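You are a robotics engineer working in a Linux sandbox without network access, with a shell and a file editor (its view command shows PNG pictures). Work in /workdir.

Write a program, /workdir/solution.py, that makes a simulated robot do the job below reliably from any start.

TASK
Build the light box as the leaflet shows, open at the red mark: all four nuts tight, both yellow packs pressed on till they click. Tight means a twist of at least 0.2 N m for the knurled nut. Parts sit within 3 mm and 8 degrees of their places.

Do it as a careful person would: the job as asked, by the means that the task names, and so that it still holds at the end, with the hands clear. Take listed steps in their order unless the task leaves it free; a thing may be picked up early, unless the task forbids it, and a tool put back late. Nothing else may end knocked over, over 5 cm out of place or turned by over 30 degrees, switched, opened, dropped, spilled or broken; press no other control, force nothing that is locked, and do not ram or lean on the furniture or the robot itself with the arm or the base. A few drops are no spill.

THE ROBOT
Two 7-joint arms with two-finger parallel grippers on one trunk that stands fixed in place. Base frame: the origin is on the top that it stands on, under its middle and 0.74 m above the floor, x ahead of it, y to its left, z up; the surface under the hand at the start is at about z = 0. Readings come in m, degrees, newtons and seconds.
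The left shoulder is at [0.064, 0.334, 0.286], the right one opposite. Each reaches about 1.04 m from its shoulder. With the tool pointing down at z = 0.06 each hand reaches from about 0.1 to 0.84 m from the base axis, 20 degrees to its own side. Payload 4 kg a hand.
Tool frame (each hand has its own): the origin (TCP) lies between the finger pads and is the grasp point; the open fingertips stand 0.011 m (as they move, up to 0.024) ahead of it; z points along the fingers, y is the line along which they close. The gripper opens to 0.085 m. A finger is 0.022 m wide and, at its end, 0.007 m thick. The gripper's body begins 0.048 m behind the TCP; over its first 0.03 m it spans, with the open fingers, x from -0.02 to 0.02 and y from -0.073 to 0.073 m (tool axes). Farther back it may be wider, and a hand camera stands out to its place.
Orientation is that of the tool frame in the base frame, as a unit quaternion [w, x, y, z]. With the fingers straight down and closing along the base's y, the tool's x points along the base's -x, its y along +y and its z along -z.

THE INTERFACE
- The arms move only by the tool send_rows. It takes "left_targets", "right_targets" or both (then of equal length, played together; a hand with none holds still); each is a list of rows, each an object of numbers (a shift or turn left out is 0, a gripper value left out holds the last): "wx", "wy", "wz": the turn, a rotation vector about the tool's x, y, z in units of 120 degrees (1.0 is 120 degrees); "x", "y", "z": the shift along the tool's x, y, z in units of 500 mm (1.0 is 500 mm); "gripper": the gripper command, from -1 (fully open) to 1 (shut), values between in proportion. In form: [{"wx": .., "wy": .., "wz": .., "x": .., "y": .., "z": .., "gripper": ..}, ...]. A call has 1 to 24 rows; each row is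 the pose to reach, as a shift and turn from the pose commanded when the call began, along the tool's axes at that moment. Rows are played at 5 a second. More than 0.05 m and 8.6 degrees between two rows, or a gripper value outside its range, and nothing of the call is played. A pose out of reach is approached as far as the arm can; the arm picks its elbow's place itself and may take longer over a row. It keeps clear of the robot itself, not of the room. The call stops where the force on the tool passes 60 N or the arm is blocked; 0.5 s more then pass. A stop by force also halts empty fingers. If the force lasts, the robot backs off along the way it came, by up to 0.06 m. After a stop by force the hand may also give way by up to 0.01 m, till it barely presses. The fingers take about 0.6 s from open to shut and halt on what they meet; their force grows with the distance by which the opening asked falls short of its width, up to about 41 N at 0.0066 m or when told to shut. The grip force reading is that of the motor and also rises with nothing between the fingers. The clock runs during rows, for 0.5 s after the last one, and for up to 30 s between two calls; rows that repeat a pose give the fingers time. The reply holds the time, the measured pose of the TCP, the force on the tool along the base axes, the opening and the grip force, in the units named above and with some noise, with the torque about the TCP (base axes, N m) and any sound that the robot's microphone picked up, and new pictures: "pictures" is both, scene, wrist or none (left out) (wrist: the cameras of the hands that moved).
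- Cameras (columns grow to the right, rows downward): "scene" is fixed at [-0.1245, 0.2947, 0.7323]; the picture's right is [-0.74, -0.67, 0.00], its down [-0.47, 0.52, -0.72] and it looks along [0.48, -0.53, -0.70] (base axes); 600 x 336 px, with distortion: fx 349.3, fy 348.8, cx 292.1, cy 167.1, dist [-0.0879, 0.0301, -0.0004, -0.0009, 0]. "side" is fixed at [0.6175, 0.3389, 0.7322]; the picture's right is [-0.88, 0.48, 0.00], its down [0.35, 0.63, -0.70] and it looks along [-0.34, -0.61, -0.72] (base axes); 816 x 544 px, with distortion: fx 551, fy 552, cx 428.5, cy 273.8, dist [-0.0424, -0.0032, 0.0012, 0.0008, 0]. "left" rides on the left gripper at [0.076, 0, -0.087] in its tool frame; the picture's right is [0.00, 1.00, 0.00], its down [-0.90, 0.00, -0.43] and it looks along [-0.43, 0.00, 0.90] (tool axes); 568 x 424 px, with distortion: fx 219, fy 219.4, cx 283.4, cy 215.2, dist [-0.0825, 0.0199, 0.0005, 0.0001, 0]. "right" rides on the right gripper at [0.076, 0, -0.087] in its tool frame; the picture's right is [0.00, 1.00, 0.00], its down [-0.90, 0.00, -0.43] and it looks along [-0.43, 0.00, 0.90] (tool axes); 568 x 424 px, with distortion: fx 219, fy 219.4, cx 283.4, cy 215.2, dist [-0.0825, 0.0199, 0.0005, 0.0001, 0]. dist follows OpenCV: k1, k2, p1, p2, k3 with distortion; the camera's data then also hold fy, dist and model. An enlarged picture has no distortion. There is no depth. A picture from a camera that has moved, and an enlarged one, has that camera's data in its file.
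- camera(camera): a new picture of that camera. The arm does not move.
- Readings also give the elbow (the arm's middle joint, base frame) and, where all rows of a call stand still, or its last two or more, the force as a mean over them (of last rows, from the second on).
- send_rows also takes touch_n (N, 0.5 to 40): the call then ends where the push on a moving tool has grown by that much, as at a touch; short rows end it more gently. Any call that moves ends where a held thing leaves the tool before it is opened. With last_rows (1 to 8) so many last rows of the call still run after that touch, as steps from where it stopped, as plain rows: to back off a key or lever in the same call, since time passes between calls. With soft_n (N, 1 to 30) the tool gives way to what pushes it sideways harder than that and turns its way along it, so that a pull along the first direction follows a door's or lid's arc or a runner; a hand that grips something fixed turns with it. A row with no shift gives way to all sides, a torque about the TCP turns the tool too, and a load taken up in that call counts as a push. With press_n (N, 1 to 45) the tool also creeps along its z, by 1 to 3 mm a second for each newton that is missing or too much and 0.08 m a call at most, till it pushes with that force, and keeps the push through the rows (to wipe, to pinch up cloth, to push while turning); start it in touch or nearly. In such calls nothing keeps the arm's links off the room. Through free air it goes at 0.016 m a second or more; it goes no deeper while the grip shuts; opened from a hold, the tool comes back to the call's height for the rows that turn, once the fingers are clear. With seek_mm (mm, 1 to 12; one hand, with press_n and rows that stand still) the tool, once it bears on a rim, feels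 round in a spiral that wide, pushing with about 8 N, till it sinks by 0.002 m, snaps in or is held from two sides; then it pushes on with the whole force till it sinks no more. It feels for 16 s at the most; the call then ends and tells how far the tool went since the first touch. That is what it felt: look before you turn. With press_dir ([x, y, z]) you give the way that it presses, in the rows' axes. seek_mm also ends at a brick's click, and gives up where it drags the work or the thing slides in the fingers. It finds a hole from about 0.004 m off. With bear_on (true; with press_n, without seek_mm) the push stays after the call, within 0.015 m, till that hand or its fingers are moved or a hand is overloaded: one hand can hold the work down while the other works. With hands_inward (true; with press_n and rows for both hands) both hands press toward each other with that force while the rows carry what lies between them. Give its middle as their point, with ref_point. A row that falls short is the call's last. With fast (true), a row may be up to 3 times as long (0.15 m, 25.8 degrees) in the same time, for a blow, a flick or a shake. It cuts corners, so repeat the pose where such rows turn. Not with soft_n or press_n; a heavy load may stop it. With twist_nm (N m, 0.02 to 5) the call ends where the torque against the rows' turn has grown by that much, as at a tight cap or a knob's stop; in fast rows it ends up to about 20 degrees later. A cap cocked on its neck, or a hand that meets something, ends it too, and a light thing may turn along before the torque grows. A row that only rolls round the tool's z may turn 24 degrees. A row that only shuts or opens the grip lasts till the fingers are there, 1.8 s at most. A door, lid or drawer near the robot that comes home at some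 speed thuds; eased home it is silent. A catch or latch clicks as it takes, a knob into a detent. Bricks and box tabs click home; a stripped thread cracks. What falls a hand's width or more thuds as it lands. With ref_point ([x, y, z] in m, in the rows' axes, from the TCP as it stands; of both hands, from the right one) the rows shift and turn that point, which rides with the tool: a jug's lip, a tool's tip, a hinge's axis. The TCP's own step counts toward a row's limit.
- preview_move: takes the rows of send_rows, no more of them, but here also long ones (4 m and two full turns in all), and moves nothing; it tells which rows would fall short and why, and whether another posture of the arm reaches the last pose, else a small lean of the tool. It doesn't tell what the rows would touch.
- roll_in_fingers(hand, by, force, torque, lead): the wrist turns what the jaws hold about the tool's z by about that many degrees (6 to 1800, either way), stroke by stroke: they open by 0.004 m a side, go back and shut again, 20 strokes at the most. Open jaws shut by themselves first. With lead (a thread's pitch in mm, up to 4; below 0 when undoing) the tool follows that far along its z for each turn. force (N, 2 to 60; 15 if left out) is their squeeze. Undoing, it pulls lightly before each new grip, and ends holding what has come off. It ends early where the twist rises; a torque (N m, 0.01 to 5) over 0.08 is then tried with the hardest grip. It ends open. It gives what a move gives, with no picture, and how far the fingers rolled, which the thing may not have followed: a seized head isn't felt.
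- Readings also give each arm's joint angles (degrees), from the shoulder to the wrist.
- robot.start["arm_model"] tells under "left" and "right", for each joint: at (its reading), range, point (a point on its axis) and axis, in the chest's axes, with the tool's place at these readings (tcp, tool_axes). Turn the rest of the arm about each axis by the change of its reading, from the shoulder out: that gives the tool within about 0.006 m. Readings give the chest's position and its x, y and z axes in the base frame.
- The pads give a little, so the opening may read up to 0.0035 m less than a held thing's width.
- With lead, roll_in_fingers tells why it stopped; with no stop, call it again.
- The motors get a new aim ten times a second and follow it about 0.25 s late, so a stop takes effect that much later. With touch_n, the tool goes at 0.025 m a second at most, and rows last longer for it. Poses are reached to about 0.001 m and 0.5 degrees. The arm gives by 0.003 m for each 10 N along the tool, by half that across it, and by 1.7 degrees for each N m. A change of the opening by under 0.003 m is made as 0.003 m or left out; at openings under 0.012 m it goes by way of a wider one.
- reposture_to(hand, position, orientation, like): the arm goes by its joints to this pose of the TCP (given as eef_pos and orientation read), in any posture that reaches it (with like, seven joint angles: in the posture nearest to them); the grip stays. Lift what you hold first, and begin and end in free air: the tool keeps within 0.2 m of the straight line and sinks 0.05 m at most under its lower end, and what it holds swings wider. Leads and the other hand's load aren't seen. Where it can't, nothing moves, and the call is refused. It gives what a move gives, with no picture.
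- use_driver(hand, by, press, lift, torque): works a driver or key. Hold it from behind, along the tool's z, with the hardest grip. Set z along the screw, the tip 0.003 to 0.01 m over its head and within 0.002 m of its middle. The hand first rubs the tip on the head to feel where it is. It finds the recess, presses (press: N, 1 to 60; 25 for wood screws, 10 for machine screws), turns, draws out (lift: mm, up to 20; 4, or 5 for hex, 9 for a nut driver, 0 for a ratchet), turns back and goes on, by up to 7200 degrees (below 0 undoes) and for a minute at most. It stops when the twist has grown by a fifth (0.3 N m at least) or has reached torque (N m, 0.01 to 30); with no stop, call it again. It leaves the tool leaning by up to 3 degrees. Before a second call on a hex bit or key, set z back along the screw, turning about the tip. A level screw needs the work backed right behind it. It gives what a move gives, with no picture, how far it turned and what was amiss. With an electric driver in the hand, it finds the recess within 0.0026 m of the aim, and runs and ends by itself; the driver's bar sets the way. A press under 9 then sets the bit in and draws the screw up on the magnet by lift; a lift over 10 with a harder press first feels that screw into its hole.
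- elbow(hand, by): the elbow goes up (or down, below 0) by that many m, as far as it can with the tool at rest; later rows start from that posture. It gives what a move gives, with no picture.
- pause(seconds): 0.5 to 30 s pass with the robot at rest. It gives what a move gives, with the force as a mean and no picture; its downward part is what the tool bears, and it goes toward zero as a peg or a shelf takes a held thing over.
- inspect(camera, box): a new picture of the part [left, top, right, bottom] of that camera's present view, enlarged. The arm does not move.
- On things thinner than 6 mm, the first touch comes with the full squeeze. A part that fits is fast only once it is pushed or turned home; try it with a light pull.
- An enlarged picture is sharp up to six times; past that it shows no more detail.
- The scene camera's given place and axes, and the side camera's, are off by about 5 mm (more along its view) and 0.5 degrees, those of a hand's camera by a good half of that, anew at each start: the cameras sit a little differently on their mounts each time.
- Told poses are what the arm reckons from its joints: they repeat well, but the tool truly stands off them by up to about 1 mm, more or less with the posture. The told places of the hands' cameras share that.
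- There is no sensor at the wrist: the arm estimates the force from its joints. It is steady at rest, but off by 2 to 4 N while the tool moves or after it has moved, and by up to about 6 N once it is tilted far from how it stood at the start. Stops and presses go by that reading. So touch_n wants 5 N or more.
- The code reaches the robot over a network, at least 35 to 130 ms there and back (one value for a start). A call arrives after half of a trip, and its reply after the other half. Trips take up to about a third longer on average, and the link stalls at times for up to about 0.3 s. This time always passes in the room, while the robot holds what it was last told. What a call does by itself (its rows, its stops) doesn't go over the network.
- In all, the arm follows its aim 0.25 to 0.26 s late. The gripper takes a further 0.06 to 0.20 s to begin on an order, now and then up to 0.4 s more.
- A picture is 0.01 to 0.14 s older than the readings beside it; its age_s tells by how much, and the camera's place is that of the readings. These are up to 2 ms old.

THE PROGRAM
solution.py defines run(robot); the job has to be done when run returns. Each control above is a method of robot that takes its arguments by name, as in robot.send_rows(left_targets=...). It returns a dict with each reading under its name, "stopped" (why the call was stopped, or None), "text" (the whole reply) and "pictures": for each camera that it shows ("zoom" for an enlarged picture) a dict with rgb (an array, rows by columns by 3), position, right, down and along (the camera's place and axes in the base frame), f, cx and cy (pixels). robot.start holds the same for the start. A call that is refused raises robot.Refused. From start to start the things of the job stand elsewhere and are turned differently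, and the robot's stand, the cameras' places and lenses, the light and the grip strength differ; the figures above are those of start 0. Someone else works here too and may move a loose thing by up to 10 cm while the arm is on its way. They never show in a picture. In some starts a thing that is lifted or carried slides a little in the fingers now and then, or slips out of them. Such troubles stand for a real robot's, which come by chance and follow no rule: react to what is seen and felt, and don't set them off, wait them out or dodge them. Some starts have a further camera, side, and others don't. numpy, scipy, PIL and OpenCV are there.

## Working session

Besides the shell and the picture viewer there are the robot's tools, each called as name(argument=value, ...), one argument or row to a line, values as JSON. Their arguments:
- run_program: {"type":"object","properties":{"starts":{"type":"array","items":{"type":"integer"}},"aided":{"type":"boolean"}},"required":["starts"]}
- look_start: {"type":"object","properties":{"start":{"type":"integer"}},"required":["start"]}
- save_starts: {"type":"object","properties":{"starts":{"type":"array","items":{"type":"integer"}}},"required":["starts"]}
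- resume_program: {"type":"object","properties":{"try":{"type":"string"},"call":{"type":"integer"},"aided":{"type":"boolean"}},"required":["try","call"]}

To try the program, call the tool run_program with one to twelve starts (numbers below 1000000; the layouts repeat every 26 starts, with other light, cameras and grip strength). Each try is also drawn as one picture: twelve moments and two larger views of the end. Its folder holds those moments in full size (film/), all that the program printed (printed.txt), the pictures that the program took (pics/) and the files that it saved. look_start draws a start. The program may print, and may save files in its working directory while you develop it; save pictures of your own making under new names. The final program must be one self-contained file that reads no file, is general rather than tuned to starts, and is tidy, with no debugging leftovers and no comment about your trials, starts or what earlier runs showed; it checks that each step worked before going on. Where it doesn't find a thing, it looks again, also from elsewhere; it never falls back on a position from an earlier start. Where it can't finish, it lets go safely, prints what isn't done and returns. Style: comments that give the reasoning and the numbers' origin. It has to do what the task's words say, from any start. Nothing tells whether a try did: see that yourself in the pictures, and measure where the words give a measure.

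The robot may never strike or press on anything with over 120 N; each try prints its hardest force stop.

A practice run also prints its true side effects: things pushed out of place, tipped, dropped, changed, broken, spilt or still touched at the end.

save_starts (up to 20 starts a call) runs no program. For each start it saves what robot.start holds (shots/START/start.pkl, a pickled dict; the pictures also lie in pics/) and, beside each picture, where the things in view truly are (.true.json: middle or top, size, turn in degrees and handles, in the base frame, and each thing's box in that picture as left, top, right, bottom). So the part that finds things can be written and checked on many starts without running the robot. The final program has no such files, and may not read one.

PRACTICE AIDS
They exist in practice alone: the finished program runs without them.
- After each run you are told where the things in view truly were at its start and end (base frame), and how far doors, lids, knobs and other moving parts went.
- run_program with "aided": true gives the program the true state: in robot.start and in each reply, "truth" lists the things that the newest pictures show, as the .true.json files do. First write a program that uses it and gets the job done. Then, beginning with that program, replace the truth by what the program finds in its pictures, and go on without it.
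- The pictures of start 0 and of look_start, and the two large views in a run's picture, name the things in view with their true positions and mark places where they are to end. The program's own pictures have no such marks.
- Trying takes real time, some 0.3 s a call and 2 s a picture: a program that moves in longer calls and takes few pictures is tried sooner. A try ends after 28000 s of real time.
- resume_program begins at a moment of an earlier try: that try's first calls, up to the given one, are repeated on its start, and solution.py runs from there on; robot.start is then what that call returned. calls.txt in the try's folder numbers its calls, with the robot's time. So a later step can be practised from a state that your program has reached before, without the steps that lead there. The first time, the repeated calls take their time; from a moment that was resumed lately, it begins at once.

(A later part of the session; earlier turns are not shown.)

```bash
cd /workdir && cat src/25_parts.py src/30_vision.py
```

```text
# Sizes were measured in enlarged pictures, heights also by touch.  Edges are a little
# rounded, so that a block's outline looks half a millimetre smaller than the block.
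ROUNDED = 0.5 * MM
PLATE, RECESS_FLOOR, ROD_TOP = 14 * MM, 8 * MM, 156 * MM
POST_TOP, RAIL_TOP, BAR_TOP = 124 * MM, 132 * MM, 144 * MM
RODS = rectangle(180 * MM, 130 * MM)


def box_shape(length, width, height, step):
    return Shape().block(rectangle(length - ROUNDED, width - ROUNDED), 0, height, step)


def round_shape(diameter, z0, z1, chamfer=0.0):
    side, low, high = circle(diameter, n=48), z0 + chamfer, z1 - chamfer
    shape = Shape().solid(side, z0, high).sides(side, low, high, 2 * MM)
    return shape.rim(circle(diameter - 2 * chamfer, n=48), z1, 5 * MM).rim(side, low, 5 * MM, up=-1)


def pack_shape(size=np.array([50, 22, 20]) * MM, r=2.5 * MM):
    """The pack's edges are so round that only its silhouette is sharp."""
    shape, half = Shape().solid(rectangle(*size[:2] - r), r / 2, size[2] - r / 2), size / 2 - r
    for along, u, v in (np.roll(np.eye(3), k, 0) for k in range(3)):
        facets = circle(2) @ [u, v]
        for f, g in zip(facets, np.roll(facets, -1, 0)):
            out = unit(f + g)
            middle = UP * size[2] / 2 + np.sign(out) * half + out * r
            shape.edge(middle - along * half, middle + along * half, f, g, along @ half / 8)
    return shape


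def plate_shape():
    shape = box_shape(0.21, 0.16, PLATE, 6 * MM)
    for x, y in RODS:
        shape.solid(rectangle(8 * MM, 8 * MM, x, y), 0, ROD_TOP)
    return shape


def rods_shape(places):
    """The rods' threaded ends: 6 mm thick, chamfered to 4 mm."""
    shape = Shape()
    for x, y in places:
        thread = circle(6 * MM, x, y)
        shape.solid(thread, 0, ROD_TOP - 1.5 * MM).sides(thread, POST_TOP, ROD_TOP - 1.5 * MM, MM)
        shape.rim(circle(4 * MM, x, y), ROD_TOP, MM)
    return shape


def post_shape():
    half, groove, core, height = 12 * MM, 2.25 * MM, 7.6 * MM, 110 * MM
    side = np.array([(-half, -half), (-groove, -half), (-groove, -core), (groove, -core), (groove, -half)])
    section = np.vstack([side @ rot("z", -a)[:2, :2] for a in (0, 90, 180, 270)])
    shape = Shape().solid(rectangle(2 * half, 2 * half), 0, height)
    shape.rim(section, height, 1.5 * MM).rim(rectangle(8.7 * MM, 8.7 * MM), height, 1.5 * MM, out=-1)
    shape.rim(section, 0, 1.5 * MM, up=-1)
    faces = shape.solids[0].normals[:4]
    for i in range(4):
        for k, other in ((0, faces[i - 1]), (1, faces[i]), (4, faces[i])):
            shape.edge([*section[5 * i + k], 0], [*section[5 * i + k], height], faces[i], other, 6 * MM)
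    return shape


def panel_shape(length, height=108 * MM):
    """Seen edge on, a panel shows its length only by its short edges, so these get more points."""
    shape = box_shape(length, 3.3 * MM, height, 3 * MM)
    for x in (-1, 1):
        for z, up in ((0, -UP), (height, UP)):
            end = x * (length - ROUNDED) / 2
            shape.edge([end, -MM, z], [end, MM, z], up, [x, 0, 0], 0.25 * MM)
    return shape


def strip_shape(length, height):
    shape = box_shape(length, 24 * MM, height, 3 * MM)
    for x in (-1, 1):
        shape.rim(circle(8 * MM, x * (length / 2 - 12 * MM), n=16), height, MM, out=-1)
    return shape


def bar_shape():
    shape = strip_shape(204 * MM, 12 * MM)
    for x in (-1, 1):
        shape.rim(rectangle(8 * MM, 8 * MM, x * 12 * MM), 12 * MM, MM, out=0)
    return shape


def nut_shape():
    """The knurled ring with the hole through it and the hub below it."""
    hole, hub = circle(8 * MM, n=16), circle(16 * MM, n=48)
    shape = round_shape(26 * MM, 4 * MM, 16 * MM).rim(hole, 16 * MM, MM, out=-1)
    return shape.solid(hub, 0, 4 * MM).rim(hub, 0, MM, up=-1).rim(hole, 0, MM, up=-1, out=-1)


# Colours as mean and spread of log red/green, log green/blue and log green, each less that of
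# the wooden table, which takes out the camera's cast and gain.  Measured over many pictures.
COLOURS = {"wood": ((0.02, 0.03, -0.15), (0.06, 0.06, 0.6)),
           "mark": ((0.64, -0.22, -0.55), (0.25, 0.12, 0.5)),
           "base": ((-0.29, -0.19, 0.2), (0.05, 0.05, 0.5)),
           "puck": ((-0.11, -0.15, 0.05), (0.04, 0.05, 0.45)),
           "post": ((-0.16, -0.29, -0.1), (0.06, 0.06, 0.6)),
           "backdrop": ((-0.33, -0.46, -0.85), (0.08, 0.08, 0.5)),
           "diffuser": ((-0.15, -0.27, -0.25), (0.07, 0.1, 0.6)),
           "rail": ((0.55, 0.15, -0.45), (0.18, 0.25, 0.6)),
           "light bar": ((-0.16, -0.29, -0.85), (0.06, 0.07, 0.5)),
           "nut": ((0.02, 0.46, -0.15), (0.14, 0.19, 0.7)),
           "pack": ((0.05, 0.95, -0.2), (0.15, 0.35, 0.7))}


class Kind:
    """A kind of part in one stance.  It looks the same after a turn by symmetry (a fine step stands for
    round) and is laid out at the heights in feet: on its holder or on the table.  The jaws open by spare
    a side and take it bite below its top, at one of the grips (offset toward the camera, turn)."""

    def __init__(self, name, shape, size, symmetry, feet=(0,), bite=0, spare=0, grips=((0, 0),)):
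        self.name, self.colour, self.shape, self.symmetry, self.grips = name, name, shape, symmetry, grips
        self.length, self.width, self.height = self.size = np.array(size) * MM
        self.feet, self.bite, self.spare = np.array(feet) * MM, bite * MM, spare * MM
        self.round = symmetry < 90
        self.outline = circle(self.width) if self.round else rectangle(self.length, self.width)
        self.body = Solid(self.outline, 0, self.height)
        self.corners = Solid(rectangle(self.length, self.width), 0, self.height).corners
        # Points just inside the part: from any side they show its colour.
        self.skin = np.c_[np.vstack([self.outline * 0.6, self.outline * 0.4]),
                          [self.height - min(self.height / 8, 0.012)] * 2 * len(self.outline)]
        self.stances, self.before, self.tip, self.axis = [self], self, frame(), UP * self.round

    def tipped(self, turn, back, symmetry=180, colour=None, seen=True):
        """Adds the stance in which the part has fallen over from this one, toward x (turn 0) or y (turn 90).
        tip turns it back by so many degrees, from where it topples onto its broad side by itself."""
        def fall(angle):
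            return rot("z", turn) @ rot("y", angle) @ rot("z", -turn)

        size = np.abs(fall(90)[:3, :3] @ self.size) / MM
        T = frame(UP * size[2] * MM / 2) @ fall(90) @ frame(-UP * self.height / 2)
        # At 45 degrees the fingers' corners reach 13.5 mm from the grip, and must clear the table both times.
        # A finger that ends up under a toppling part needs 9.5 mm of it to stick out.
        offset = max(16 - self.height / MM / 2, self.height / MM / 2 - 30) * (back == 90)
        bite = min(size[2] - (2.5 if back == 90 else 9.5), size[2] / 2 + 11, 40)
        grips = [(offset, turn), (-offset, turn + 180), (0, turn + 90), (0, turn + 270)]
        if size[0] > 100 and size[1] < 30:
            grips += [(x * size[0], t) for x in ((0, 0.4, -0.4) if offset else (0.25, -0.25)) for t in (0, 180)]
        kind = Kind(self.name, self.shape.moved(T), size, symmetry, (0,), bite, 4, grips)
        edge = frame(self.size * [1, 1, 0] / 2)
        kind.stances, kind.before, kind.tip = self.stances, self, edge @ fall(90 - back) @ inv(edge) @ inv(T)
        kind.axis, kind.colour = apply(fall(90), self.axis), colour or self.name
        self.stances += [kind] * seen
        return kind


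BASE = Kind("base", plate_shape(), (210, 160, 14), 180)
PUCK = Kind("puck", round_shape(0.05, 0, 0.024, MM), (50, 50, 24), 15, bite=15, spare=7)
POST = Kind("post", post_shape(), (24, 24, 110), 90, (10, 0), bite=32, spare=7)
BACKDROP = Kind("backdrop", panel_shape(0.164), (164, 3, 108), 180, (5,), bite=40, spare=10,
                grips=[(offset, 0) for offset in (20, 0, 40, -20)])
DIFFUSER = Kind("diffuser", panel_shape(0.114), (114, 3, 108), 180, (5,), bite=40, spare=10,
                grips=[(offset, 0) for offset in (0, 15, -15)])
RAIL = Kind("rail", strip_shape(0.154, 0.008), (154, 24, 8), 180, (12, 0), bite=7.5, spare=5,
            grips=[(offset, 0) for offset in (0, -20, 20, -36, 36)])
BAR = Kind("light bar", bar_shape(), (204, 24, 12), 180, (12, 0), bite=10, spare=5,
           grips=[(offset, 0) for offset in (0, -20, 20, -42, 42)])
NUT = Kind("nut", nut_shape(), (26, 26, 16), 15, bite=13, spare=6)
PACK = Kind("pack", pack_shape(), (50, 22, 20), 180, bite=14, spare=6, grips=[(0, 0), (0, 90)])
PANELS = BACKDROP, DIFFUSER
# How the parts lie after a fall.  Only the nut and the bar, with its cream strip, show which way up they are.
PUCK.tipped(0, 45)
POST.tipped(0, 90)
BACKDROP.tipped(90, 90)
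DIFFUSER.tipped(90, 90)
RAIL.tipped(90, 45)
BAR.tipped(90, 45, 360)
BAR.tipped(0, 90, 360).tipped(0, 90, colour="puck")
NUT.tipped(0, 56, 360).tipped(0, 90, 15)
PACK.tipped(0, 45)
# On any of its long faces a pack looks the same, so these two stances aren't looked for.
ON_SIDE = PACK.tipped(90, 65, 360, seen=False)
UPSIDE_DOWN = ON_SIDE.tipped(90, 65, seen=False)
RECESS = Shape().rim(circle(51.5 * MM, n=48), PLATE, 5 * MM, out=-1)
SLOT = Shape().solid(rectangle(0.18, 0.04), -0.005, 0.022)


class Thing:
    def __init__(self, kind, pose, quality=1.0):
        self.kind, self.pose, self.quality = kind, pose, quality

    @property
    def middle(self):
        return apply(self.pose, UP * self.kind.height / 2)

    @property
    def gripped(self):
        """Its pose in the jaws, which stand a panel that leans in its slot upright over its foot."""
        roll = np.degrees(np.arcsin(self.pose[2, 1]))
        return self.pose @ rot("x", -roll if self.kind in PANELS and abs(roll) < 4 else 0)


# ---------------------------------------------------------------- pictures

class View:
    """A picture with its camera.  mount is the measured error of the told camera place."""

    def __init__(self, picture, mount=np.eye(4), blockers=()):
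        self.rgb = np.asarray(picture["rgb"], np.float32)
        self.size = np.array(self.rgb.shape[1::-1])
        self.focal = np.array([picture["f"], picture.get("fy", picture["f"])])
        self.centre = np.array([picture["cx"], picture["cy"]])
        self.dist = picture.get("dist", np.zeros(5))
        axes = np.array([picture[k] for k in ("right", "down", "along")]).T
        self.told = frame(picture["position"], Rotation.from_matrix(axes).as_matrix())
        self.mount, self.blockers = mount, list(blockers)
        self._slopes = {}

    @property
    def pose(self):
        return self.told @ self.mount

    def project(self, P):
        Q = apply(inv(self.pose), P)
        depth = np.maximum(Q[..., 2], 1e-6)
        # The lens formula folds back far outside the picture, so clip there.
        x, y = np.clip(Q[..., 0] / depth, -2.2, 2.2), np.clip(Q[..., 1] / depth, -2.2, 2.2)
        k1, k2, p1, p2 = self.dist[:4]
        r = x * x + y * y
        g = 1 + k1 * r + k2 * r * r
        return np.stack([x * g + 2 * p1 * x * y + p2 * (r + 2 * x * x),
                         y * g + p1 * (r + 2 * y * y) + 2 * p2 * x * y], -1) * self.focal + self.centre

    def shows(self, P, others=(), border=4):
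        uv = self.project(P)
        seen = ((uv > border) & (uv < self.size - 1 - border)).all(-1)
        eye = self.pose[:3, 3]
        for shape, T, grow in [(s, T, 1.5 * MM) for s, T in self.blockers] + list(others):
            back = inv(T)
            for solid in shape.solids:
                seen[seen] = ~solid.hides(apply(back, eye), apply(back, P[seen]), grow)
        return seen

    def slopes(self, level):
        """Gradients of brightness and of two colour ratios at 1/2**level of the size.
        Ratios don't change in a shadow, so they count more than brightness."""
        if level not in self._slopes:
            small = cv2.GaussianBlur(self.rgb, (0, 0), 0.8)
            for _ in range(level):
                small = cv2.pyrDown(small)
            r, g, b = np.moveaxis(np.log(small + 20), -1, 0)
            layers = np.dstack([g, 2.5 * (r - g), 2 * (g - b)])
            self._slopes[level] = np.stack([cv2.Sobel(layers, cv2.CV_32F, *d, scale=1 / 8)
                                            for d in ((1, 0), (0, 1))], -1)
        return self._slopes[level]


def sample(image, uv):
    flat_uv = np.float32(uv).reshape(len(uv), -1, 2)
    got = cv2.remap(image, flat_uv[..., 0], flat_uv[..., 1], cv2.INTER_LINEAR, borderMode=cv2.BORDER_REPLICATE)
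    return got.reshape(uv.shape[:-1] + image.shape[2:])


def outline_in(view, shape, T, axes, others):
    """The shape's visible edge points: pixels, edge normals, and how the pixels
    move with each of the given twists of the shape."""
    P, along, face1, face2 = np.moveaxis(shape.points, 1, 0)
    ray = unit(apply(inv(T), view.pose[:3, 3]) - P)
    a, b, bend = (face1 * ray).sum(1), (face2 * ray).sum(1), (face1 * face2).sum(1)
    # The facets of a round side show no edge except along its silhouette.
    keep = np.where((bend > 0.9) & (bend < 0.9999), a * b < 0, np.maximum(a, b) > 0.02)
    keep &= np.abs((along * ray).sum(1)) < 0.985
    P, along = P[keep], along[keep]
    keep = view.shows(apply(T, P), [(shape, T, -0.6 * MM)] + [(s, S, 1 * MM) for s, S in others])
    P, along = P[keep], along[keep]
    uv = view.project(apply(T, P))
    tangent = unit(view.project(apply(T, P + along * 1e-4)) - uv)
    moves = [(view.project(apply(T @ twist(a * 1e-4), P)) - uv) / 1e-4 for a in axes]
    return uv, tangent[:, ::-1] * [1, -1], np.stack(moves, -1)


def edge_strength(view, level, uv, normal):
    """0 to 1: how clearly an edge with this normal runs through each pixel."""
    slopes = view.slopes(level)
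    at = np.clip(np.rint(uv / 2 ** level).astype(int), 0, np.array(slopes.shape[1::-1]) - 1)
    g = slopes[at[..., 1], at[..., 0]]
    nx, ny = np.float32(normal[..., :1]), np.float32(normal[..., 1:])
    across = np.sqrt(((g[..., 0] * nx + g[..., 1] * ny) ** 2).sum(-1))
    along = np.sqrt(((g[..., 1] * nx - g[..., 0] * ny) ** 2).sum(-1))
    net = np.maximum(across - along, 0)
    return net / (net + 0.06)


def nearest_edges(view, uv, normal, reach):
    """For each point the sub-pixel distance to the best edge across it, and whether there is one."""
    steps = np.arange(-reach - 1.5, reach + 1.6, 0.5)
    tangent = normal[:, ::-1] * [1, -1]
    line = uv[:, None] + steps[:, None] * normal[:, None]
    profile = sum(sample(view.rgb, line + t * tangent[:, None]) for t in (-2, -1, 0, 1, 2)) / 5
    change = profile[:, 4:] + profile[:, 3:-1] - profile[:, 1:-3] - profile[:, :-4]
    slope = np.linalg.norm(change, axis=-1) / 3
    left, mid, right = slope[:, :-2], slope[:, 1:-1], slope[:, 2:]
    steps = steps[3:-3]
    merit = np.where((mid >= left) & (mid > right), np.sqrt(mid), 0) * np.exp(-0.7 * (steps / reach) ** 2)
    i, k = np.arange(len(uv)), merit.argmax(1)
    a, b, c = left[i, k], mid[i, k], right[i, k]
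    offset = steps[k] + 0.25 * (a - c) / np.minimum(a - 2 * b + c, -1e-6)
    # Grain gives slopes of about one grey level a pixel.
    return offset, (merit[i, k] > 0) & (b > 2.0 + 0.008 * profile.mean((1, 2)))


X, Y, Z, ROLL, PITCH, YAW = np.eye(6)
DEG = np.radians(1)


class Fit:
    """quality is the share of the visible edge points that lie on an edge; hold is the
    mean square of how far these move with each freedom, which says how well it is fixed."""

    def __init__(self, pose, quality=0.0, hold=None):
        self.pose, self.quality, self.hold = pose, quality, hold


def search(views, shape, T, freedom, others):
    """Coarse-to-fine search of the pose over the ranges in freedom; the few best poses."""
    axes, ranges = np.array([a for a, _ in freedom]), np.array([r for _, r in freedom])
    seen = [(v,) + outline_in(v, shape, T, axes, others) for v in views]
    seen = [(v, uv[::k], n[::k], J[::k]) for v, uv, n, J in seen if len(uv) for k in [1 + len(uv) // 160]]
    if not seen:
        return []
    pixels = np.sqrt(np.mean(np.concatenate([(J ** 2).sum(1) for _, _, _, J in seen]), 0))
    level = 0
    while level < 4 and np.prod(2 * np.ceil(ranges * pixels / 2 ** level / 1.5) + 1) > 5000:
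        level += 1
    step = 1.5 * 2 ** level / pixels
    grid = [np.linspace(-r, r, 2 * int(np.ceil(r / s)) + 1) * (r > 0.4 * s) for r, s in zip(ranges, step)]
    tries = np.stack(np.meshgrid(*[np.unique(g) for g in grid]), -1).reshape(-1, len(axes))
    around = np.stack(np.meshgrid(*[(-1, 0, 1)] * len(axes)), -1).reshape(-1, len(axes))
    while True:
        score = sum(edge_strength(v, level, uv + np.einsum("nik,mk->mni", J, tries), n).sum(1)
                    for v, uv, n, J in seen)
        best = []
        for k in np.argsort(-score)[:300]:
            if len(best) < 6 and all(np.abs((tries[k] - b) / step).max() > 1.6 for b in best):
                best.append(tries[k])
        if level == 0:
            return [T @ twist(b @ axes) for b in best[:3]]
        level, step = level - 1, step / 2
        tries = np.concatenate([b + around * step for b in best])


def refine(views, shape, T, freedom, others):
    axes, ranges = np.array([a for a, _ in freedom]), np.array([r for _, r in freedom])
    for reach in (4, 3, 2.5, 2, 2):
        rows = [(np.einsum("ni,nik->nk", n, J),) + nearest_edges(v, uv, n, reach)
                for v in views for uv, n, J in [outline_in(v, shape, T, axes, others)] if len(uv)]
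        if not rows:
            return Fit(T)
        A, offset, found = (np.concatenate(c) for c in zip(*rows))
        move = np.zeros(len(axes))
        for _ in range(4):
            w = found / (1 + ((offset - A @ move) / (0.3 * reach)) ** 2) ** 2
            # The weak prior keeps a freedom that the picture says nothing about where it was.
            move = np.linalg.solve((A.T * w) @ A + np.diag(9 / ranges ** 2), (A.T * w) @ offset)
        T = T @ twist(move @ axes)
    # The few extra points in the divisor keep a mostly hidden shape from scoring well.
    return Fit(T, np.sum(found & (np.abs(offset - A @ move) < 1.2)) / (len(offset) + 2), (A.T * w) @ A / (w.sum() + 2))


def fit(views, shape, T, freedom, others=()):
    """Lay a shape's edges on those in the pictures.  freedom lists (twist, range) in the shape's own axes."""
    fits = [refine(views, shape, S, freedom, others) for S in search(views, shape, T, freedom, others)]
    return max(fits, key=lambda f: f.quality, default=Fit(T))


def on_table(reach, turn=0.0):
    return [(X, reach), (Y, reach)] + ([(YAW, turn * DEG)] if turn else [])


def about(T, freedom):
    """Twists given in the frame T, as twists in the frame that T is given in."""
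    return [(untwist(T @ twist(a * 1e-4) @ inv(T)) / 1e-4, r) for a, r in freedom]
```

```bash
cd /workdir && cat src/40_arm.py src/50_scene.py
```

```text
# ---------------------------------------------------------------- the arm

# From the arm model: the right shoulder, and the lengths of upper arm, forearm and wrist to TCP.
SHOULDER = np.array([0.06, -0.33, 0.286])
UPPER_ARM, FOREARM, HAND_LENGTH = 0.4208, 0.3143, 0.3095
ELBOW = 0.088  # the housings round it reach 0.084 m from the told point
OPEN = 0.085


def azimuth(p):
    return np.degrees(np.arctan2(p[1] - SHOULDER[1], p[0] - SHOULDER[0]))


def posture(T, side=1):
    """Joint angles for a hand pose with the elbow up, in the upright plane through
    shoulder and wrist, where it can't swing into the wall.  side is -1 for the left arm."""
    wrist = T[:3, 3] - HAND_LENGTH * T[:3, 2] - SHOULDER * [1, side, 1]
    heading, d = np.degrees(np.arctan2(wrist[1], wrist[0])), np.linalg.norm(wrist)

    def angle(p, q, opposite):
        return np.degrees(np.arccos(np.clip((p * p + q * q - opposite ** 2) / (2 * p * q), -1, 1)))

    elbow = 180 - angle(UPPER_ARM, FOREARM, d)
    shoulder = np.degrees(np.arccos(wrist[2] / d)) - angle(UPPER_ARM, d, FOREARM)
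    rest = inv(rot("z", heading) @ rot("y", shoulder + elbow)) @ T @ rot("z", 180)
    a, b, c = Rotation.from_matrix(rest[:3, :3]).as_euler("ZYZ", degrees=True)
    if abs(a) > 90:
        a, b, c = wrap(a + 180), -b, wrap(c + 180)
    return np.array([heading * side, shoulder, 0, elbow, -a * side, b, -c * side])


def links(q):
    """Elbow and hand frames of the right arm in such a posture."""
    elbow = frame(SHOULDER) @ rot("z", q[0]) @ rot("y", q[1]) @ frame(UP * UPPER_ARM)
    wrist = elbow @ rot("y", q[3]) @ frame(UP * FOREARM) @ rot("z", -q[4]) @ rot("y", q[5])
    return elbow, wrist @ frame(UP * HAND_LENGTH) @ rot("z", 180 - q[6])


def tips_ahead(opening):
    """How far the fingertips stand ahead of the TCP: 11 mm when open, 24 mm when shut, on 57 mm links."""
    return 0.011 + 0.057 * (np.sqrt(1 - (0.64 - max(OPEN - opening, 0) / 0.114) ** 2) - 0.768)


def hand_balls(opening):
    """The hand as balls (x, y, z, radius in the tool frame), sized from pictures of it."""
    h, t = opening / 2 / MM, tips_ahead(opening) / MM
    half = [(x, h + 3.5, t - z, 4) for x in (-7, 0, 7) for z in (4, 12, 22, 32)]
    half += [(x, h + y, t - z, 9) for x in (-6, 6) for y, z in ((10, 42), (20, 54))]
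    half += [(0, 50 + h / 4, -55, 14), (0, 50 + h / 4, -78, 14), (0, 30, -62, 21)]
    half += [(-42, 8, -112, 24), (55, 25, -175, 30)]
    axis = [(0, 0, -z, 42) for z in (92, 120, 150)] + [(0, 0, -z, 50) for z in (190, 230, 270, 310)]
    return np.array(half + [(x, -y, z, r) for x, y, z, r in half] + axis + [(52, 0, -112, 18), (82, 0, -98, 23)]) * MM


class Dropped(Trouble):
    """The held part has left the jaws."""


class Refused(Trouble):
    """The robot wouldn't carry out a call; nothing has moved."""


class Arm:
    """The right arm.  Rows count from the pose last commanded, which is kept as aim."""

    def __init__(self, robot):
        self.robot, self.state = robot, dict(robot.start)
        self.aim = self.pose
        self.holding = None  # the width of what the jaws hold
        self.heard = ""

    def call(self, control, aim=None, **arguments):
        try:
            reply = getattr(self.robot, control)(**arguments)
        except self.robot.Refused as refusal:
            raise Refused(f"{control} was refused: {refusal}")
        self.state.update(reply)
        self.heard += " ".join(line for line in reply["text"].splitlines() if line.startswith("heard"))
        stopped = reply["stopped"] or ("out of reach" if "out of reach" in reply["text"] else None)
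        self.aim = self.pose if stopped or aim is None else aim
        if self.holding and self.opening < min(self.holding / 2, self.holding - 2 * MM):
            # The jaws open at once, since they may have closed on the rod down which the part slid.
            self.grip(max(self.holding + 0.01, 0.03))
            raise Dropped("the part slipped out of the jaws")
        return stopped

    @property
    def pose(self):
        w, x, y, z = self.state["right_orientation"]
        return frame(self.state["right_eef_pos"], Rotation.from_quat([x, y, z, w]).as_matrix())

    @property
    def opening(self):
        return self.state["right_grip_width"]

    @property
    def force(self):
        """How hard the tool bears down."""
        return self.state["right_contact_force"][2]

    def picture(self, camera, box=None):
        self.call("inspect", self.aim, camera=camera, box=box) if box else self.call("camera", self.aim, camera=camera)
        return self.state["pictures"]["zoom" if box else camera]

    def reposture(self, T, hand="right"):
        x, y, z, w = Rotation.from_matrix(T[:3, :3]).as_quat().tolist()
        return self.call("reposture_to", T if hand == "right" else self.aim, hand=hand, position=T[:3, 3].tolist(),
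                         orientation=[w, x, y, z], like=posture(T, 1 if hand == "right" else -1).tolist())

    def play(self, poses, **options):
        rows = [dict(zip(("x", "y", "z", "wx", "wy", "wz"),
                         (untwist(inv(self.aim) @ T) / np.repeat([0.5, 120 * DEG], 3)).tolist())) for T in poses]
        return self.call("send_rows", None if "press_n" in options else poses[-1], right_targets=rows, **options)

    def move(self, T, step=0.02, **options):
        """A straight line to T, step metres (or four times as many radians) a row."""
        start = self.aim
        way = untwist(inv(start) @ T)
        n = max(1, int(np.ceil(max(np.linalg.norm(way[:3]), np.linalg.norm(way[3:]) / 4) / step)))
        poses = [start @ twist(way * (i + 1) / n) for i in range(n)]
        for i in range(0, n, 24):
            stopped = self.play(poses[i:i + 24], **options)
            if stopped:
                return stopped
        return None

    def grip(self, opening):
        self.holding = None
        self.call("send_rows", self.aim, right_targets=[{"gripper": float(np.clip(1 - 2 * opening / OPEN, -1, 1))}])


# ---------------------------------------------------------------- finding things

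CELL = 2 * MM
TABLE = np.stack(np.meshgrid(np.arange(384) * CELL - 0.04, np.arange(640) * CELL - 0.82, [0.0], indexing="ij"), -1)[:, :, 0]


def tints(rgb):
    r, g, b = np.moveaxis(np.log(rgb + 6), -1, 0)
    return np.stack([r - g, g - b, g], -1)


def wood_tint(view):
    """The table's colour: the median of the bright, tan pixels over the work place."""
    P = TABLE[70:270:4, 200:460:4].reshape(-1, 3)
    t = tints(sample(view.rgb, view.project(P[view.shows(P)]))[:, None])[:, 0]
    return np.median(t[(t[:, 0] > 0.05) & (t[:, 0] < 0.5) & (t[:, 1] > 0.15) & (t[:, 1] < 0.8) & (t[:, 2] > 4.2)], 0)


def likeness(rgb, wood, colour):
    mean, spread = COLOURS[colour]
    return np.float32(np.exp(-0.5 * (((tints(rgb) - wood - mean) / spread) ** 2).sum(-1)))


def colour_at(views, wood, colour, P, others=()):
    """How well the colour fits at these points, as a mean over the views that show them."""
    got = [likeness(sample(v.rgb, v.project(Q)), wood, colour) for v in views
           for Q in [P[v.shows(P, [(s, T, 2 * MM) for s, T in others])]] if len(Q)]
    return np.concatenate(got).mean() if got else 0.0


def covered(view, bodies, grow):
    """A mask of the pixels that these bodies cover, grow pixels wider."""
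    mask = np.zeros(view.rgb.shape[:2], np.uint8)
    for shape, T in bodies:
        for solid in shape.solids:
            cv2.fillConvexPoly(mask, cv2.convexHull(np.int32(np.rint(view.project(apply(T, solid.corners))))), 1)
    return np.float32(cv2.dilate(mask, np.ones((2 * grow + 1,) * 2)))


def laid_out(view, image, P):
    """The image's values where the points P show, and 0 outside of it."""
    uv = np.float32(view.project(P))
    return cv2.remap(np.float32(image), uv[..., 0], uv[..., 1], cv2.INTER_LINEAR)


def overlay(views, wood, kind, foot, others):
    """All views laid on the plane of the part's top, where only things of that height
    agree: edges (strength and doubled angle as a complex number), and the part's colour."""
    edges, paint, total, most = 0, 0, 0, 1e-9
    P = TABLE + UP * (foot + kind.height)
    # Known bodies are blanked out, except for those of another kind that the part may lie on.
    alike = [stance.shape for stance in kind.stances]
    others = [(Shape(s for s in shape.solids if shape in alike or apply(T, s.corners)[:, 2].max() > foot + 3 * MM), T)
              for shape, T in others]
    for view in views:
        clear = laid_out(view, 1 - covered(view, view.blockers + others, 2), P)
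        weight = cv2.erode(clear, np.ones((3, 3))) / ((P - view.pose[:3, 3]) ** 2).sum(-1) ** 2
        layers = laid_out(view, tints(cv2.GaussianBlur(view.rgb, (0, 0), 0.6) + 14) * [2.5, 2, 1], P)
        slope = sum(cv2.Sobel(layers, cv2.CV_32F, *d, scale=1 / 8) * k for d, k in (((0, 1), 1), ((1, 0), 1j)))
        tensor = (slope ** 2).sum(-1)
        edges += weight * tensor / (np.abs(tensor) + 0.05 ** 2)
        paint += weight * laid_out(view, likeness(view.rgb, wood, kind.colour), TABLE + UP * (foot + kind.skin[0, 2]))
        total, most = total + weight, np.maximum(most, weight)
    # What one view alone shows may be at any height, so it counts half.
    return edges / (total + most), paint / (total + most)


def sightings(views, wood, kind, foot, others, count):
    """Things where the outline of the part's top lies on edges and holds its colour, best first."""
    edges, paint = (fft.fft2(np.complex64(m)) for m in overlay(views, wood, kind, foot, others))
    rim = np.moveaxis(Shape().rim(kind.outline, 0, CELL / 2).points, 1, 0)
    step = min(np.degrees(3 * CELL / kind.length), 15)
    best, best_yaw = np.zeros(edges.shape), np.zeros(edges.shape)

    def matched(spectrum, P, values):
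        pattern = np.zeros(spectrum.shape, np.complex64)
        np.add.at(pattern, tuple(np.rint(P[:, :2] / CELL).astype(int).T), values / len(P))
        return np.maximum(fft.ifft2(spectrum * np.conj(fft.fft2(pattern))).real, 0)

    for yaw in [0] if kind.round else np.arange(0, min(kind.symmetry, 180), step):
        T = rot("z", yaw)
        normal = apply(T, rim[3]) @ [1, 1j, 0]
        inside = np.vstack([apply(T, rim[0]) * k for k in (0.4, 0.55, 0.7)])
        score = matched(edges, apply(T, rim[0]), normal ** 2) * matched(paint, inside, 1.0)
        best, best_yaw = np.maximum(best, score), np.where(score > best, yaw, best_yaw)
    peaks = np.argwhere((best == cv2.dilate(best, np.ones((9, 9)))) & (best > 0.015))
    peaks = sorted(map(tuple, peaks), key=lambda at: -best[at])[:count]
    return [Thing(kind, flat(*TABLE[at][:2], foot, best_yaw[at] + turn), best[at])
            for at in peaks for turn in range(0, kind.symmetry, 180)]


def standing(kind, reach, turn):
    """The freedom of a loose part; a panel also leans in its slot."""
    lean = about(frame(UP * kind.height), [(ROLL, 3 * DEG)]) if kind in PANELS else []
    return on_table(reach, 0 if kind.round else turn) + lean


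def askew(kind, reach, turn):
    """The freedom of a part that may have fallen: all but the spin of a round one."""
    turns = [(axis, turn * DEG) for axis in (ROLL, PITCH, YAW) if abs(axis[3:] @ kind.axis) < 0.5]
    return about(frame(UP * kind.height / 2), [(axis, reach) for axis in (X, Y, Z)] + turns)


def overlap(a, b):
    """Whether the middle line of one thing runs through the other."""
    def inside(p, q):
        line = apply(inv(q.pose) @ p.pose, np.outer(np.linspace(-0.4, 0.4, 17), [p.kind.length, 0, 0]))
        return ((np.abs(line[:, :2]) < [q.kind.length / 2 + 4 * MM, q.kind.width / 2 + 8 * MM]).all(1)).any()
    return inside(a, b) or inside(b, a)


def rated(views, wood, guess, freedom, others):
    """The guess fitted in the three nearest views.  In many pictures real parts scored over 0.75 and look-alikes under 0.7."""
    kind, P = guess.kind, apply(guess.pose, guess.kind.skin)
    views = sorted(views, key=lambda v: np.linalg.norm(v.pose[:3, 3] - P[0]) / (v.shows(P).mean() + 1e-3))[:3]
    found = fit(views, kind.shape, guess.pose, freedom, others + [(SLOT, guess.pose)] * (kind in PANELS))
    colour = min(colour_at(views, wood, kind.colour, apply(found.pose, kind.skin), others) / 0.2, 1)
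    sunk = max(-apply(found.pose, kind.corners)[:, 2].min() - 2 * MM, 0)
    return Thing(kind, found.pose, found.quality * colour * (1 - sunk / 0.02))


def best_first(things, taken=()):
    """The things by quality, without those in the place of a better one or of a taken one."""
    kept = []
    for thing in sorted(things, key=lambda t: -t.quality):
        if not any(overlap(thing, t) for t in [*taken, *kept]):
            kept.append(thing)
    return kept


def detect(views, wood, kind, count, known):
    """Up to count parts, as they are laid out for the job, that are none of the known things."""
    others = [(t.kind.shape, t.pose) for t in known]
    things = [rated(views, wood, guess, standing(kind, 6 * MM, 3), others)
              for foot in kind.feet for guess in sightings(views, wood, kind, foot, others, count + 4)]
    return [t for t in best_first(things, known) if t.quality > 0.68][:count]


def hunt(views, wood, kind, feet, others, count, guesses=()):
    """What may be a part of this kind in any stance, also aslant, at about one of these heights."""
    guesses = list(guesses)
    for stance in kind.stances:
        found = [t for foot in feet for t in sightings(views, wood, stance, foot, others, count)]
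        guesses += sorted(found, key=lambda t: -t.quality)[:3 * count]
    return best_first(rated(views, wood, t, askew(t.kind, 7 * MM, 10), others) for t in guesses)


def leaning(views, wood, thing, others):
    """A part that fits badly may lean farther than a fit can follow, so start again from steeper
    poses while that helps.  So wide a search also flatters look-alikes, so it has to end in a good fit."""
    best, stances, tips = thing, thing.kind.stances, [(0, 0), *circle(40 * DEG, n=5), *circle(80 * DEG, n=9)]
    while 0.15 < best.quality < 0.8:
        tilts = [frame(best.middle) @ twist(np.r_[0, 0, 0, tilt, 0]) for tilt in tips]
        starts = [Thing(kind, T @ frame(R=best.pose[:3, :3]) @ frame(-UP * kind.height / 2)) for kind in stances for T in tilts]
        found = max((rated(views, wood, t, askew(t.kind, 7 * MM, 12), others) for t in starts), key=lambda t: t.quality)
        if found.quality < best.quality + 0.03:
            break
        best, stances = found, [found.kind]
    return best if best.quality > 0.64 else thing


class Clutter:
    """Wall, leaflet and whatever else stands around: all the space through which
    no view shows the table or a known body.  That errs on the large side."""
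    STEP = 3 * CELL

    def __init__(self, views, wood, bodies):
        floor, levels = TABLE[::3, ::3], np.arange(60) * self.STEP
        free = np.zeros((len(levels),) + floor.shape[:2], bool)
        votes = np.zeros(floor.shape[:2])
        for view in views:
            table = cv2.erode(np.float32(likeness(view.rgb, wood, "wood") > 0.2), np.ones((3, 3)))
            known, clear = covered(view, bodies, 4), 1 - covered(view, view.blockers, 3)
            free |= np.array([laid_out(view, np.maximum(table, known) * clear, floor + UP * z) > 0.5 for z in levels])
            votes += laid_out(view, (2 * table - 1) * (1 - known) * clear, floor)
        # Nothing hangs over the table, so above a free place all is free.  Specks are noise.
        height = np.uint8((~np.logical_or.accumulate(free)).sum(0))
        height = cv2.morphologyEx(cv2.medianBlur(height, 5), cv2.MORPH_CLOSE, np.ones((3, 3)))
        # The leaflet at the far side slopes back at 60 degrees, which views from the front can't carve.
        behind = np.zeros(height.shape[1])
        for x, row in zip(floor[:, 0, 0], height):
            behind = (behind + 1) * (row > 0)
            if x > 0.45:
                row[:] = np.minimum(row, 0.08 / self.STEP + 2.2 * behind)
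        solid = height[..., None] > np.arange(len(levels))
        self.gaps = (distance_transform_edt(~solid) - distance_transform_edt(solid)) * self.STEP
        self.bare = distance_transform_edt((votes > 0) & (height == 0)) * self.STEP
        # By touch, the wall stands at least 8 mm behind where the table seems to end.
        self.wall = np.median([floor[0, row.argmax(), 1] for row in height == 0 if row.any()]) - 8 * MM

    def cells(self, P):
        return tuple(np.clip(np.rint((P - TABLE[0, 0]) / self.STEP).astype(int), 0, np.array(self.gaps.shape) - 1).T)

    def distance(self, P):
        return self.gaps[self.cells(P)]

    def bare_table(self, P):
        """How far the bare table reaches round these points."""
        return self.bare[self.cells(P)[:2]]
```

```bash
cd /workdir && cat src/60_plan.py
```

```text
# ---------------------------------------------------------------- planning

CRUISE = 0.195  # hand and load cross the table above this: 35 mm over the finished box


def raised(T, load=()):
    """T moved up until fingertips and load (points in the tool frame) are at cruising height."""
    lowest = apply(T, [(-0.011, 0, 0.024), (0.011, 0, 0.024), *load])[:, 2].min()
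    return shifted(T, UP * max(CRUISE - lowest, 0))


def reachable(T):
    """Within the joints' ranges (elbow 2 to 145, wrist 117 and 175 degrees), with a margin."""
    q = posture(T)
    return 22 < q[3] < 143 and abs(q[5]) < 113 and abs(q[6]) < 170 and (abs(q[4]) < 60 or abs(q[5]) > 25)


class Grip:
    """The hand in a part's frame: as it comes, and once the jaws are shut.  The two
    differ by the skew, through which the closing jaws turn a part that lies on the table."""

    def __init__(self, kind, lean=0, offset=0, turn=0, skew=0):
        self.span = kind.length if turn % 180 else kind.width
        a, s = np.radians(abs(lean)), np.radians(abs(skew))
        # The hand leans about a point 8 mm behind the fingertips, which goes
        # up so that the corners of the 22 mm wide fingers come no lower.
        pads = hand_pose(UP * (kind.height - kind.bite + (8 * np.cos(a) + 11 * np.sin(a)) * MM), 0, lean)
        hand = pads @ frame([0, 0, 8 * MM - tips_ahead(self.span)])
        self.coming, self.shut = (rot("z", turn) @ flat(offset * MM, 0, 0, angle) @ hand for angle in (skew, 0))
        self.opening = self.span / np.cos(s) + (22 * MM / np.cos(a) + kind.bite * np.tan(a)) * np.tan(s) + 2 * kind.spare
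        self.load = apply(inv(self.shut), kind.corners)
        balls = hand_balls(self.opening)
        self.fits = self.opening <= OPEN and (kind.body.distance(apply(self.coming, balls[:, :3])) > balls[:, 3] + MM).all()


class Room:
    """What the arm must not run into."""

    def __init__(self):
        # The robot's own parts: the right arm's column with the 8 mm that the hand stays off it, the left arm, the mast.
        self.fixed = [Solid(circle(0.121, *SHOULDER[:2], n=12), 0, 0.34),
                      Solid(circle(0.15, SHOULDER[0], -SHOULDER[1], n=12), 0, 0.8),
                      Solid(circle(0.15, 0.03, 0, n=12), 0, 0.12),
                      Solid(circle(0.11, -0.02, 0, n=12), 0, 0.8)]
        self.wall, self.clutter, self.base, self.least_gap = -np.inf, None, None, 2 * MM
        # bumps are the hand's poses at which a grip has failed.
        self.loose, self.built, self.bumps = [], [], []

    def bodies(self, but=None):
        """Shape and pose of each known part; built parts are kept in the base's frame."""
        found = [(t.kind.shape, t.pose) for t in self.loose if t is not but]
        found += [(t.kind.shape, self.base @ t.pose) for t in self.built if t is not but]
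        return found + ([] if self.base is None else [(BASE.shape, self.base)])

    def box(self):
        """The base with what is built on it, as one coarse shape."""
        shape = plate_shape()
        for t in self.built:
            outline, z = t.kind.outline @ t.pose[:2, :2].T + t.pose[:2, 3], t.pose[2, 3]
            shape.block(outline, z, z + t.kind.height, 8 * MM)
        return shape

    def clearance(self, poses, opening, load=(), but=None):
        """The least gaps that hand, elbow and load leave at these hand poses: to what
        is known for sure, and to the clutter, which may be smaller than it seems."""
        balls = np.vstack([hand_balls(opening)] + [(*p, 0) for p in load])
        P = np.vstack([np.vstack([apply(T, balls[:, :3]), links(posture(T))[0][:3, 3]]) for T in poses])
        radius = np.tile(np.r_[balls[:, 3], ELBOW], len(poses))
        # Only fingers and load may come close to the table.
        gap = np.minimum(P[:, 2] + 0.02 * (radius < 5 * MM), P[:, 1] - self.wall)
        for solid in self.fixed:
            gap = np.minimum(gap, solid.distance(P))
        low = P[:, 2] - radius < CRUISE
        for shape, T in self.bodies(but):
            Q = apply(inv(T), P[low])
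            for solid in shape.solids:
                gap[low] = np.minimum(gap[low], solid.distance(Q))
        near = P[:, 2] < 0.45
        return (gap - radius).min(), (self.clutter.distance(P[near]) - radius[near]).min() if self.clutter else 1

    def handiest(self, poses, hand, opening, thing, load, swung=False):
        """Of these poses of a thing, the one where the hand (given in its
        frame) can best come straight down.  Returns a cost and that pose."""
        best = np.inf, None
        for S in poses:
            low = S @ hand
            high, q = raised(low, load), np.abs(posture(low))
            # Prefer the fingers upright, the wrist near the middle of its range, and the arm not swung round behind its column.
            slant = np.degrees(np.arccos(np.clip(-low[2, 2], -1, 1)))
            cost = slant / 16 + q[6] / 100 + max(q[0] - 80, 0) / 10
            cost += 7 * sum(np.abs(low - T).max() < 0.3 and apart(low, T) < 0.015 for T in self.bumps)
            if cost < best[0] and slant < 58 and reachable(low) and reachable(high):
                way = [above(low, z) for z in np.arange(0, high[2, 3] - low[2, 3] + 0.02, 0.02)]
                gap, doubtful = self.clearance(way, opening, load if swung else (), but=thing)
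                cost += max(np.interp(gap / MM, (-3, 2, 8, 15), (24, 6, 2, 0)),
                            np.interp(doubtful / MM, (-30, 0, 8, 15), (24, 8, 2, 0)))
                if cost < best[0] and gap > self.least_gap and doubtful > -30 * MM:
                    best = cost, S
        return best

    def plan(self, thing, goals, stance, skews=(0,)):
        """A grip that suits the thing and one of the goals, where it is to stand in this stance: its cost and (grip,
        pose to take it at, pose to put it at).  The hand leans only as far as reach, obstacles or tipping ask for."""
        best, kind = (np.inf, None), thing.kind
        tip = frame() if stance is kind else kind.tip
        sources = [thing.gripped @ rot("z", turn) for turn in range(0, 360, kind.symmetry)]
        goals = [T @ rot("z", turn) for T in goals for turn in range(0, 360, stance.symmetry)]
        choices = [(rank * 0.7 + abs(skew) / 8, lean, *where, skew)
                   for lean in range(-54, 49, 6) for rank, where in enumerate(kind.grips) for skew in skews]
        for cost, *choice in sorted(choices, key=lambda choice: choice[0] + abs(choice[1]) / 8):
            if cost + abs(choice[0]) / 16 >= best[0]:
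                continue
            grip = Grip(kind, *choice)
            if grip.fits and (tip @ grip.shut)[2, 2] < -0.5:
                taking, source = self.handiest(sources, grip.coming, grip.opening, thing, grip.load, choice[-1] != 0)
                if cost + taking < best[0]:
                    putting, target = self.handiest(goals, tip @ grip.shut, grip.opening, thing, grip.load)
                    if cost + taking + putting < best[0]:
                        best = cost + taking + putting, (grip, source, target)
        return best

    def free_spots(self, kind, near, count=10):
        """Poses on bare table from which an upright hand can take the part again, at count
        places that lie some way apart; those at a handy distance from the shoulder come first."""
        grip = Grip(kind)
        line = np.outer(np.linspace(-0.5, 0.5, 9), [max(kind.length - kind.width, 0), 0, 0]) + UP * 0.013
        places, spots, room = TABLE[60:270:10, ::10].reshape(-1, 3), [], kind.width / 2 + 0.022
        rank = np.abs(np.linalg.norm(places[:, :2] - SHOULDER[:2], axis=1) - 0.33)

        def free(P):
            return P[:, 1].min() > self.wall + 0.09 and self.clutter.bare_table(P).min() > room and all(
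                solid.distance(apply(inv(S), P)).min() > room for shape, S in self.bodies() for solid in shape.solids)

        for p in places[np.argsort(rank + 0.2 * np.linalg.norm(places - near, axis=1))]:
            if count and all(np.linalg.norm(p - T[:3, 3]) > 0.05 for T in spots):
                turned = [flat(*p, azimuth(p) + turn) for turn in range(0, kind.symmetry, 45)]
                turned = [T for T in turned if free(apply(T, line))
                          and self.handiest([T, T @ rot("z", 180)], grip.coming, grip.opening, None, grip.load)[0] < 5]
                spots, count = spots + turned, count - bool(turned)
        return spots

    def way_is_clear(self, A, B, opening, load):
        a, b = posture(A), posture(B)
        poses = [links(a + (b - a) * t)[1] for t in np.linspace(0, 1, 19)]
        ends = np.minimum(np.array(self.clearance([A, B], opening, load)) - MM, [12 * MM, 0])
        return all(self.clearance(poses, opening, load) >= ends)

    def route(self, A, B, opening, load):
        """The fewest stops that bring the hand from A to B.  Detours lead over the middle of the work place,
        where the wrist has room to turn, or past the wall with the upper arm upright or leaning back."""
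        a, b = posture(A), posture(B)
        if self.way_is_clear(A, B, opening, load):
            return [B]
        stops = [raised(links([heading, upper, 0, fore - upper, 0, 180 - fore, turn])[1], load)
                 for heading in (20, a[0], b[0]) for upper, fore in ((8, 115), (0, 120), (-15, 118)) for turn in (a[6], b[6])]
        stops = [T for T in stops if reachable(T) and min(self.clearance([T], opening, load)) > 12 * MM]
        ways = [[A]]
        for way in ways:
            for T in [T for T in stops if self.way_is_clear(way[-1], T, opening, load)]:
                if self.way_is_clear(T, B, opening, load):
                    return way[1:] + [T, B]
                stops = [S for S in stops if S is not T]
                ways.append(way + [T])
        raise Trouble("the arm found no free way")
```

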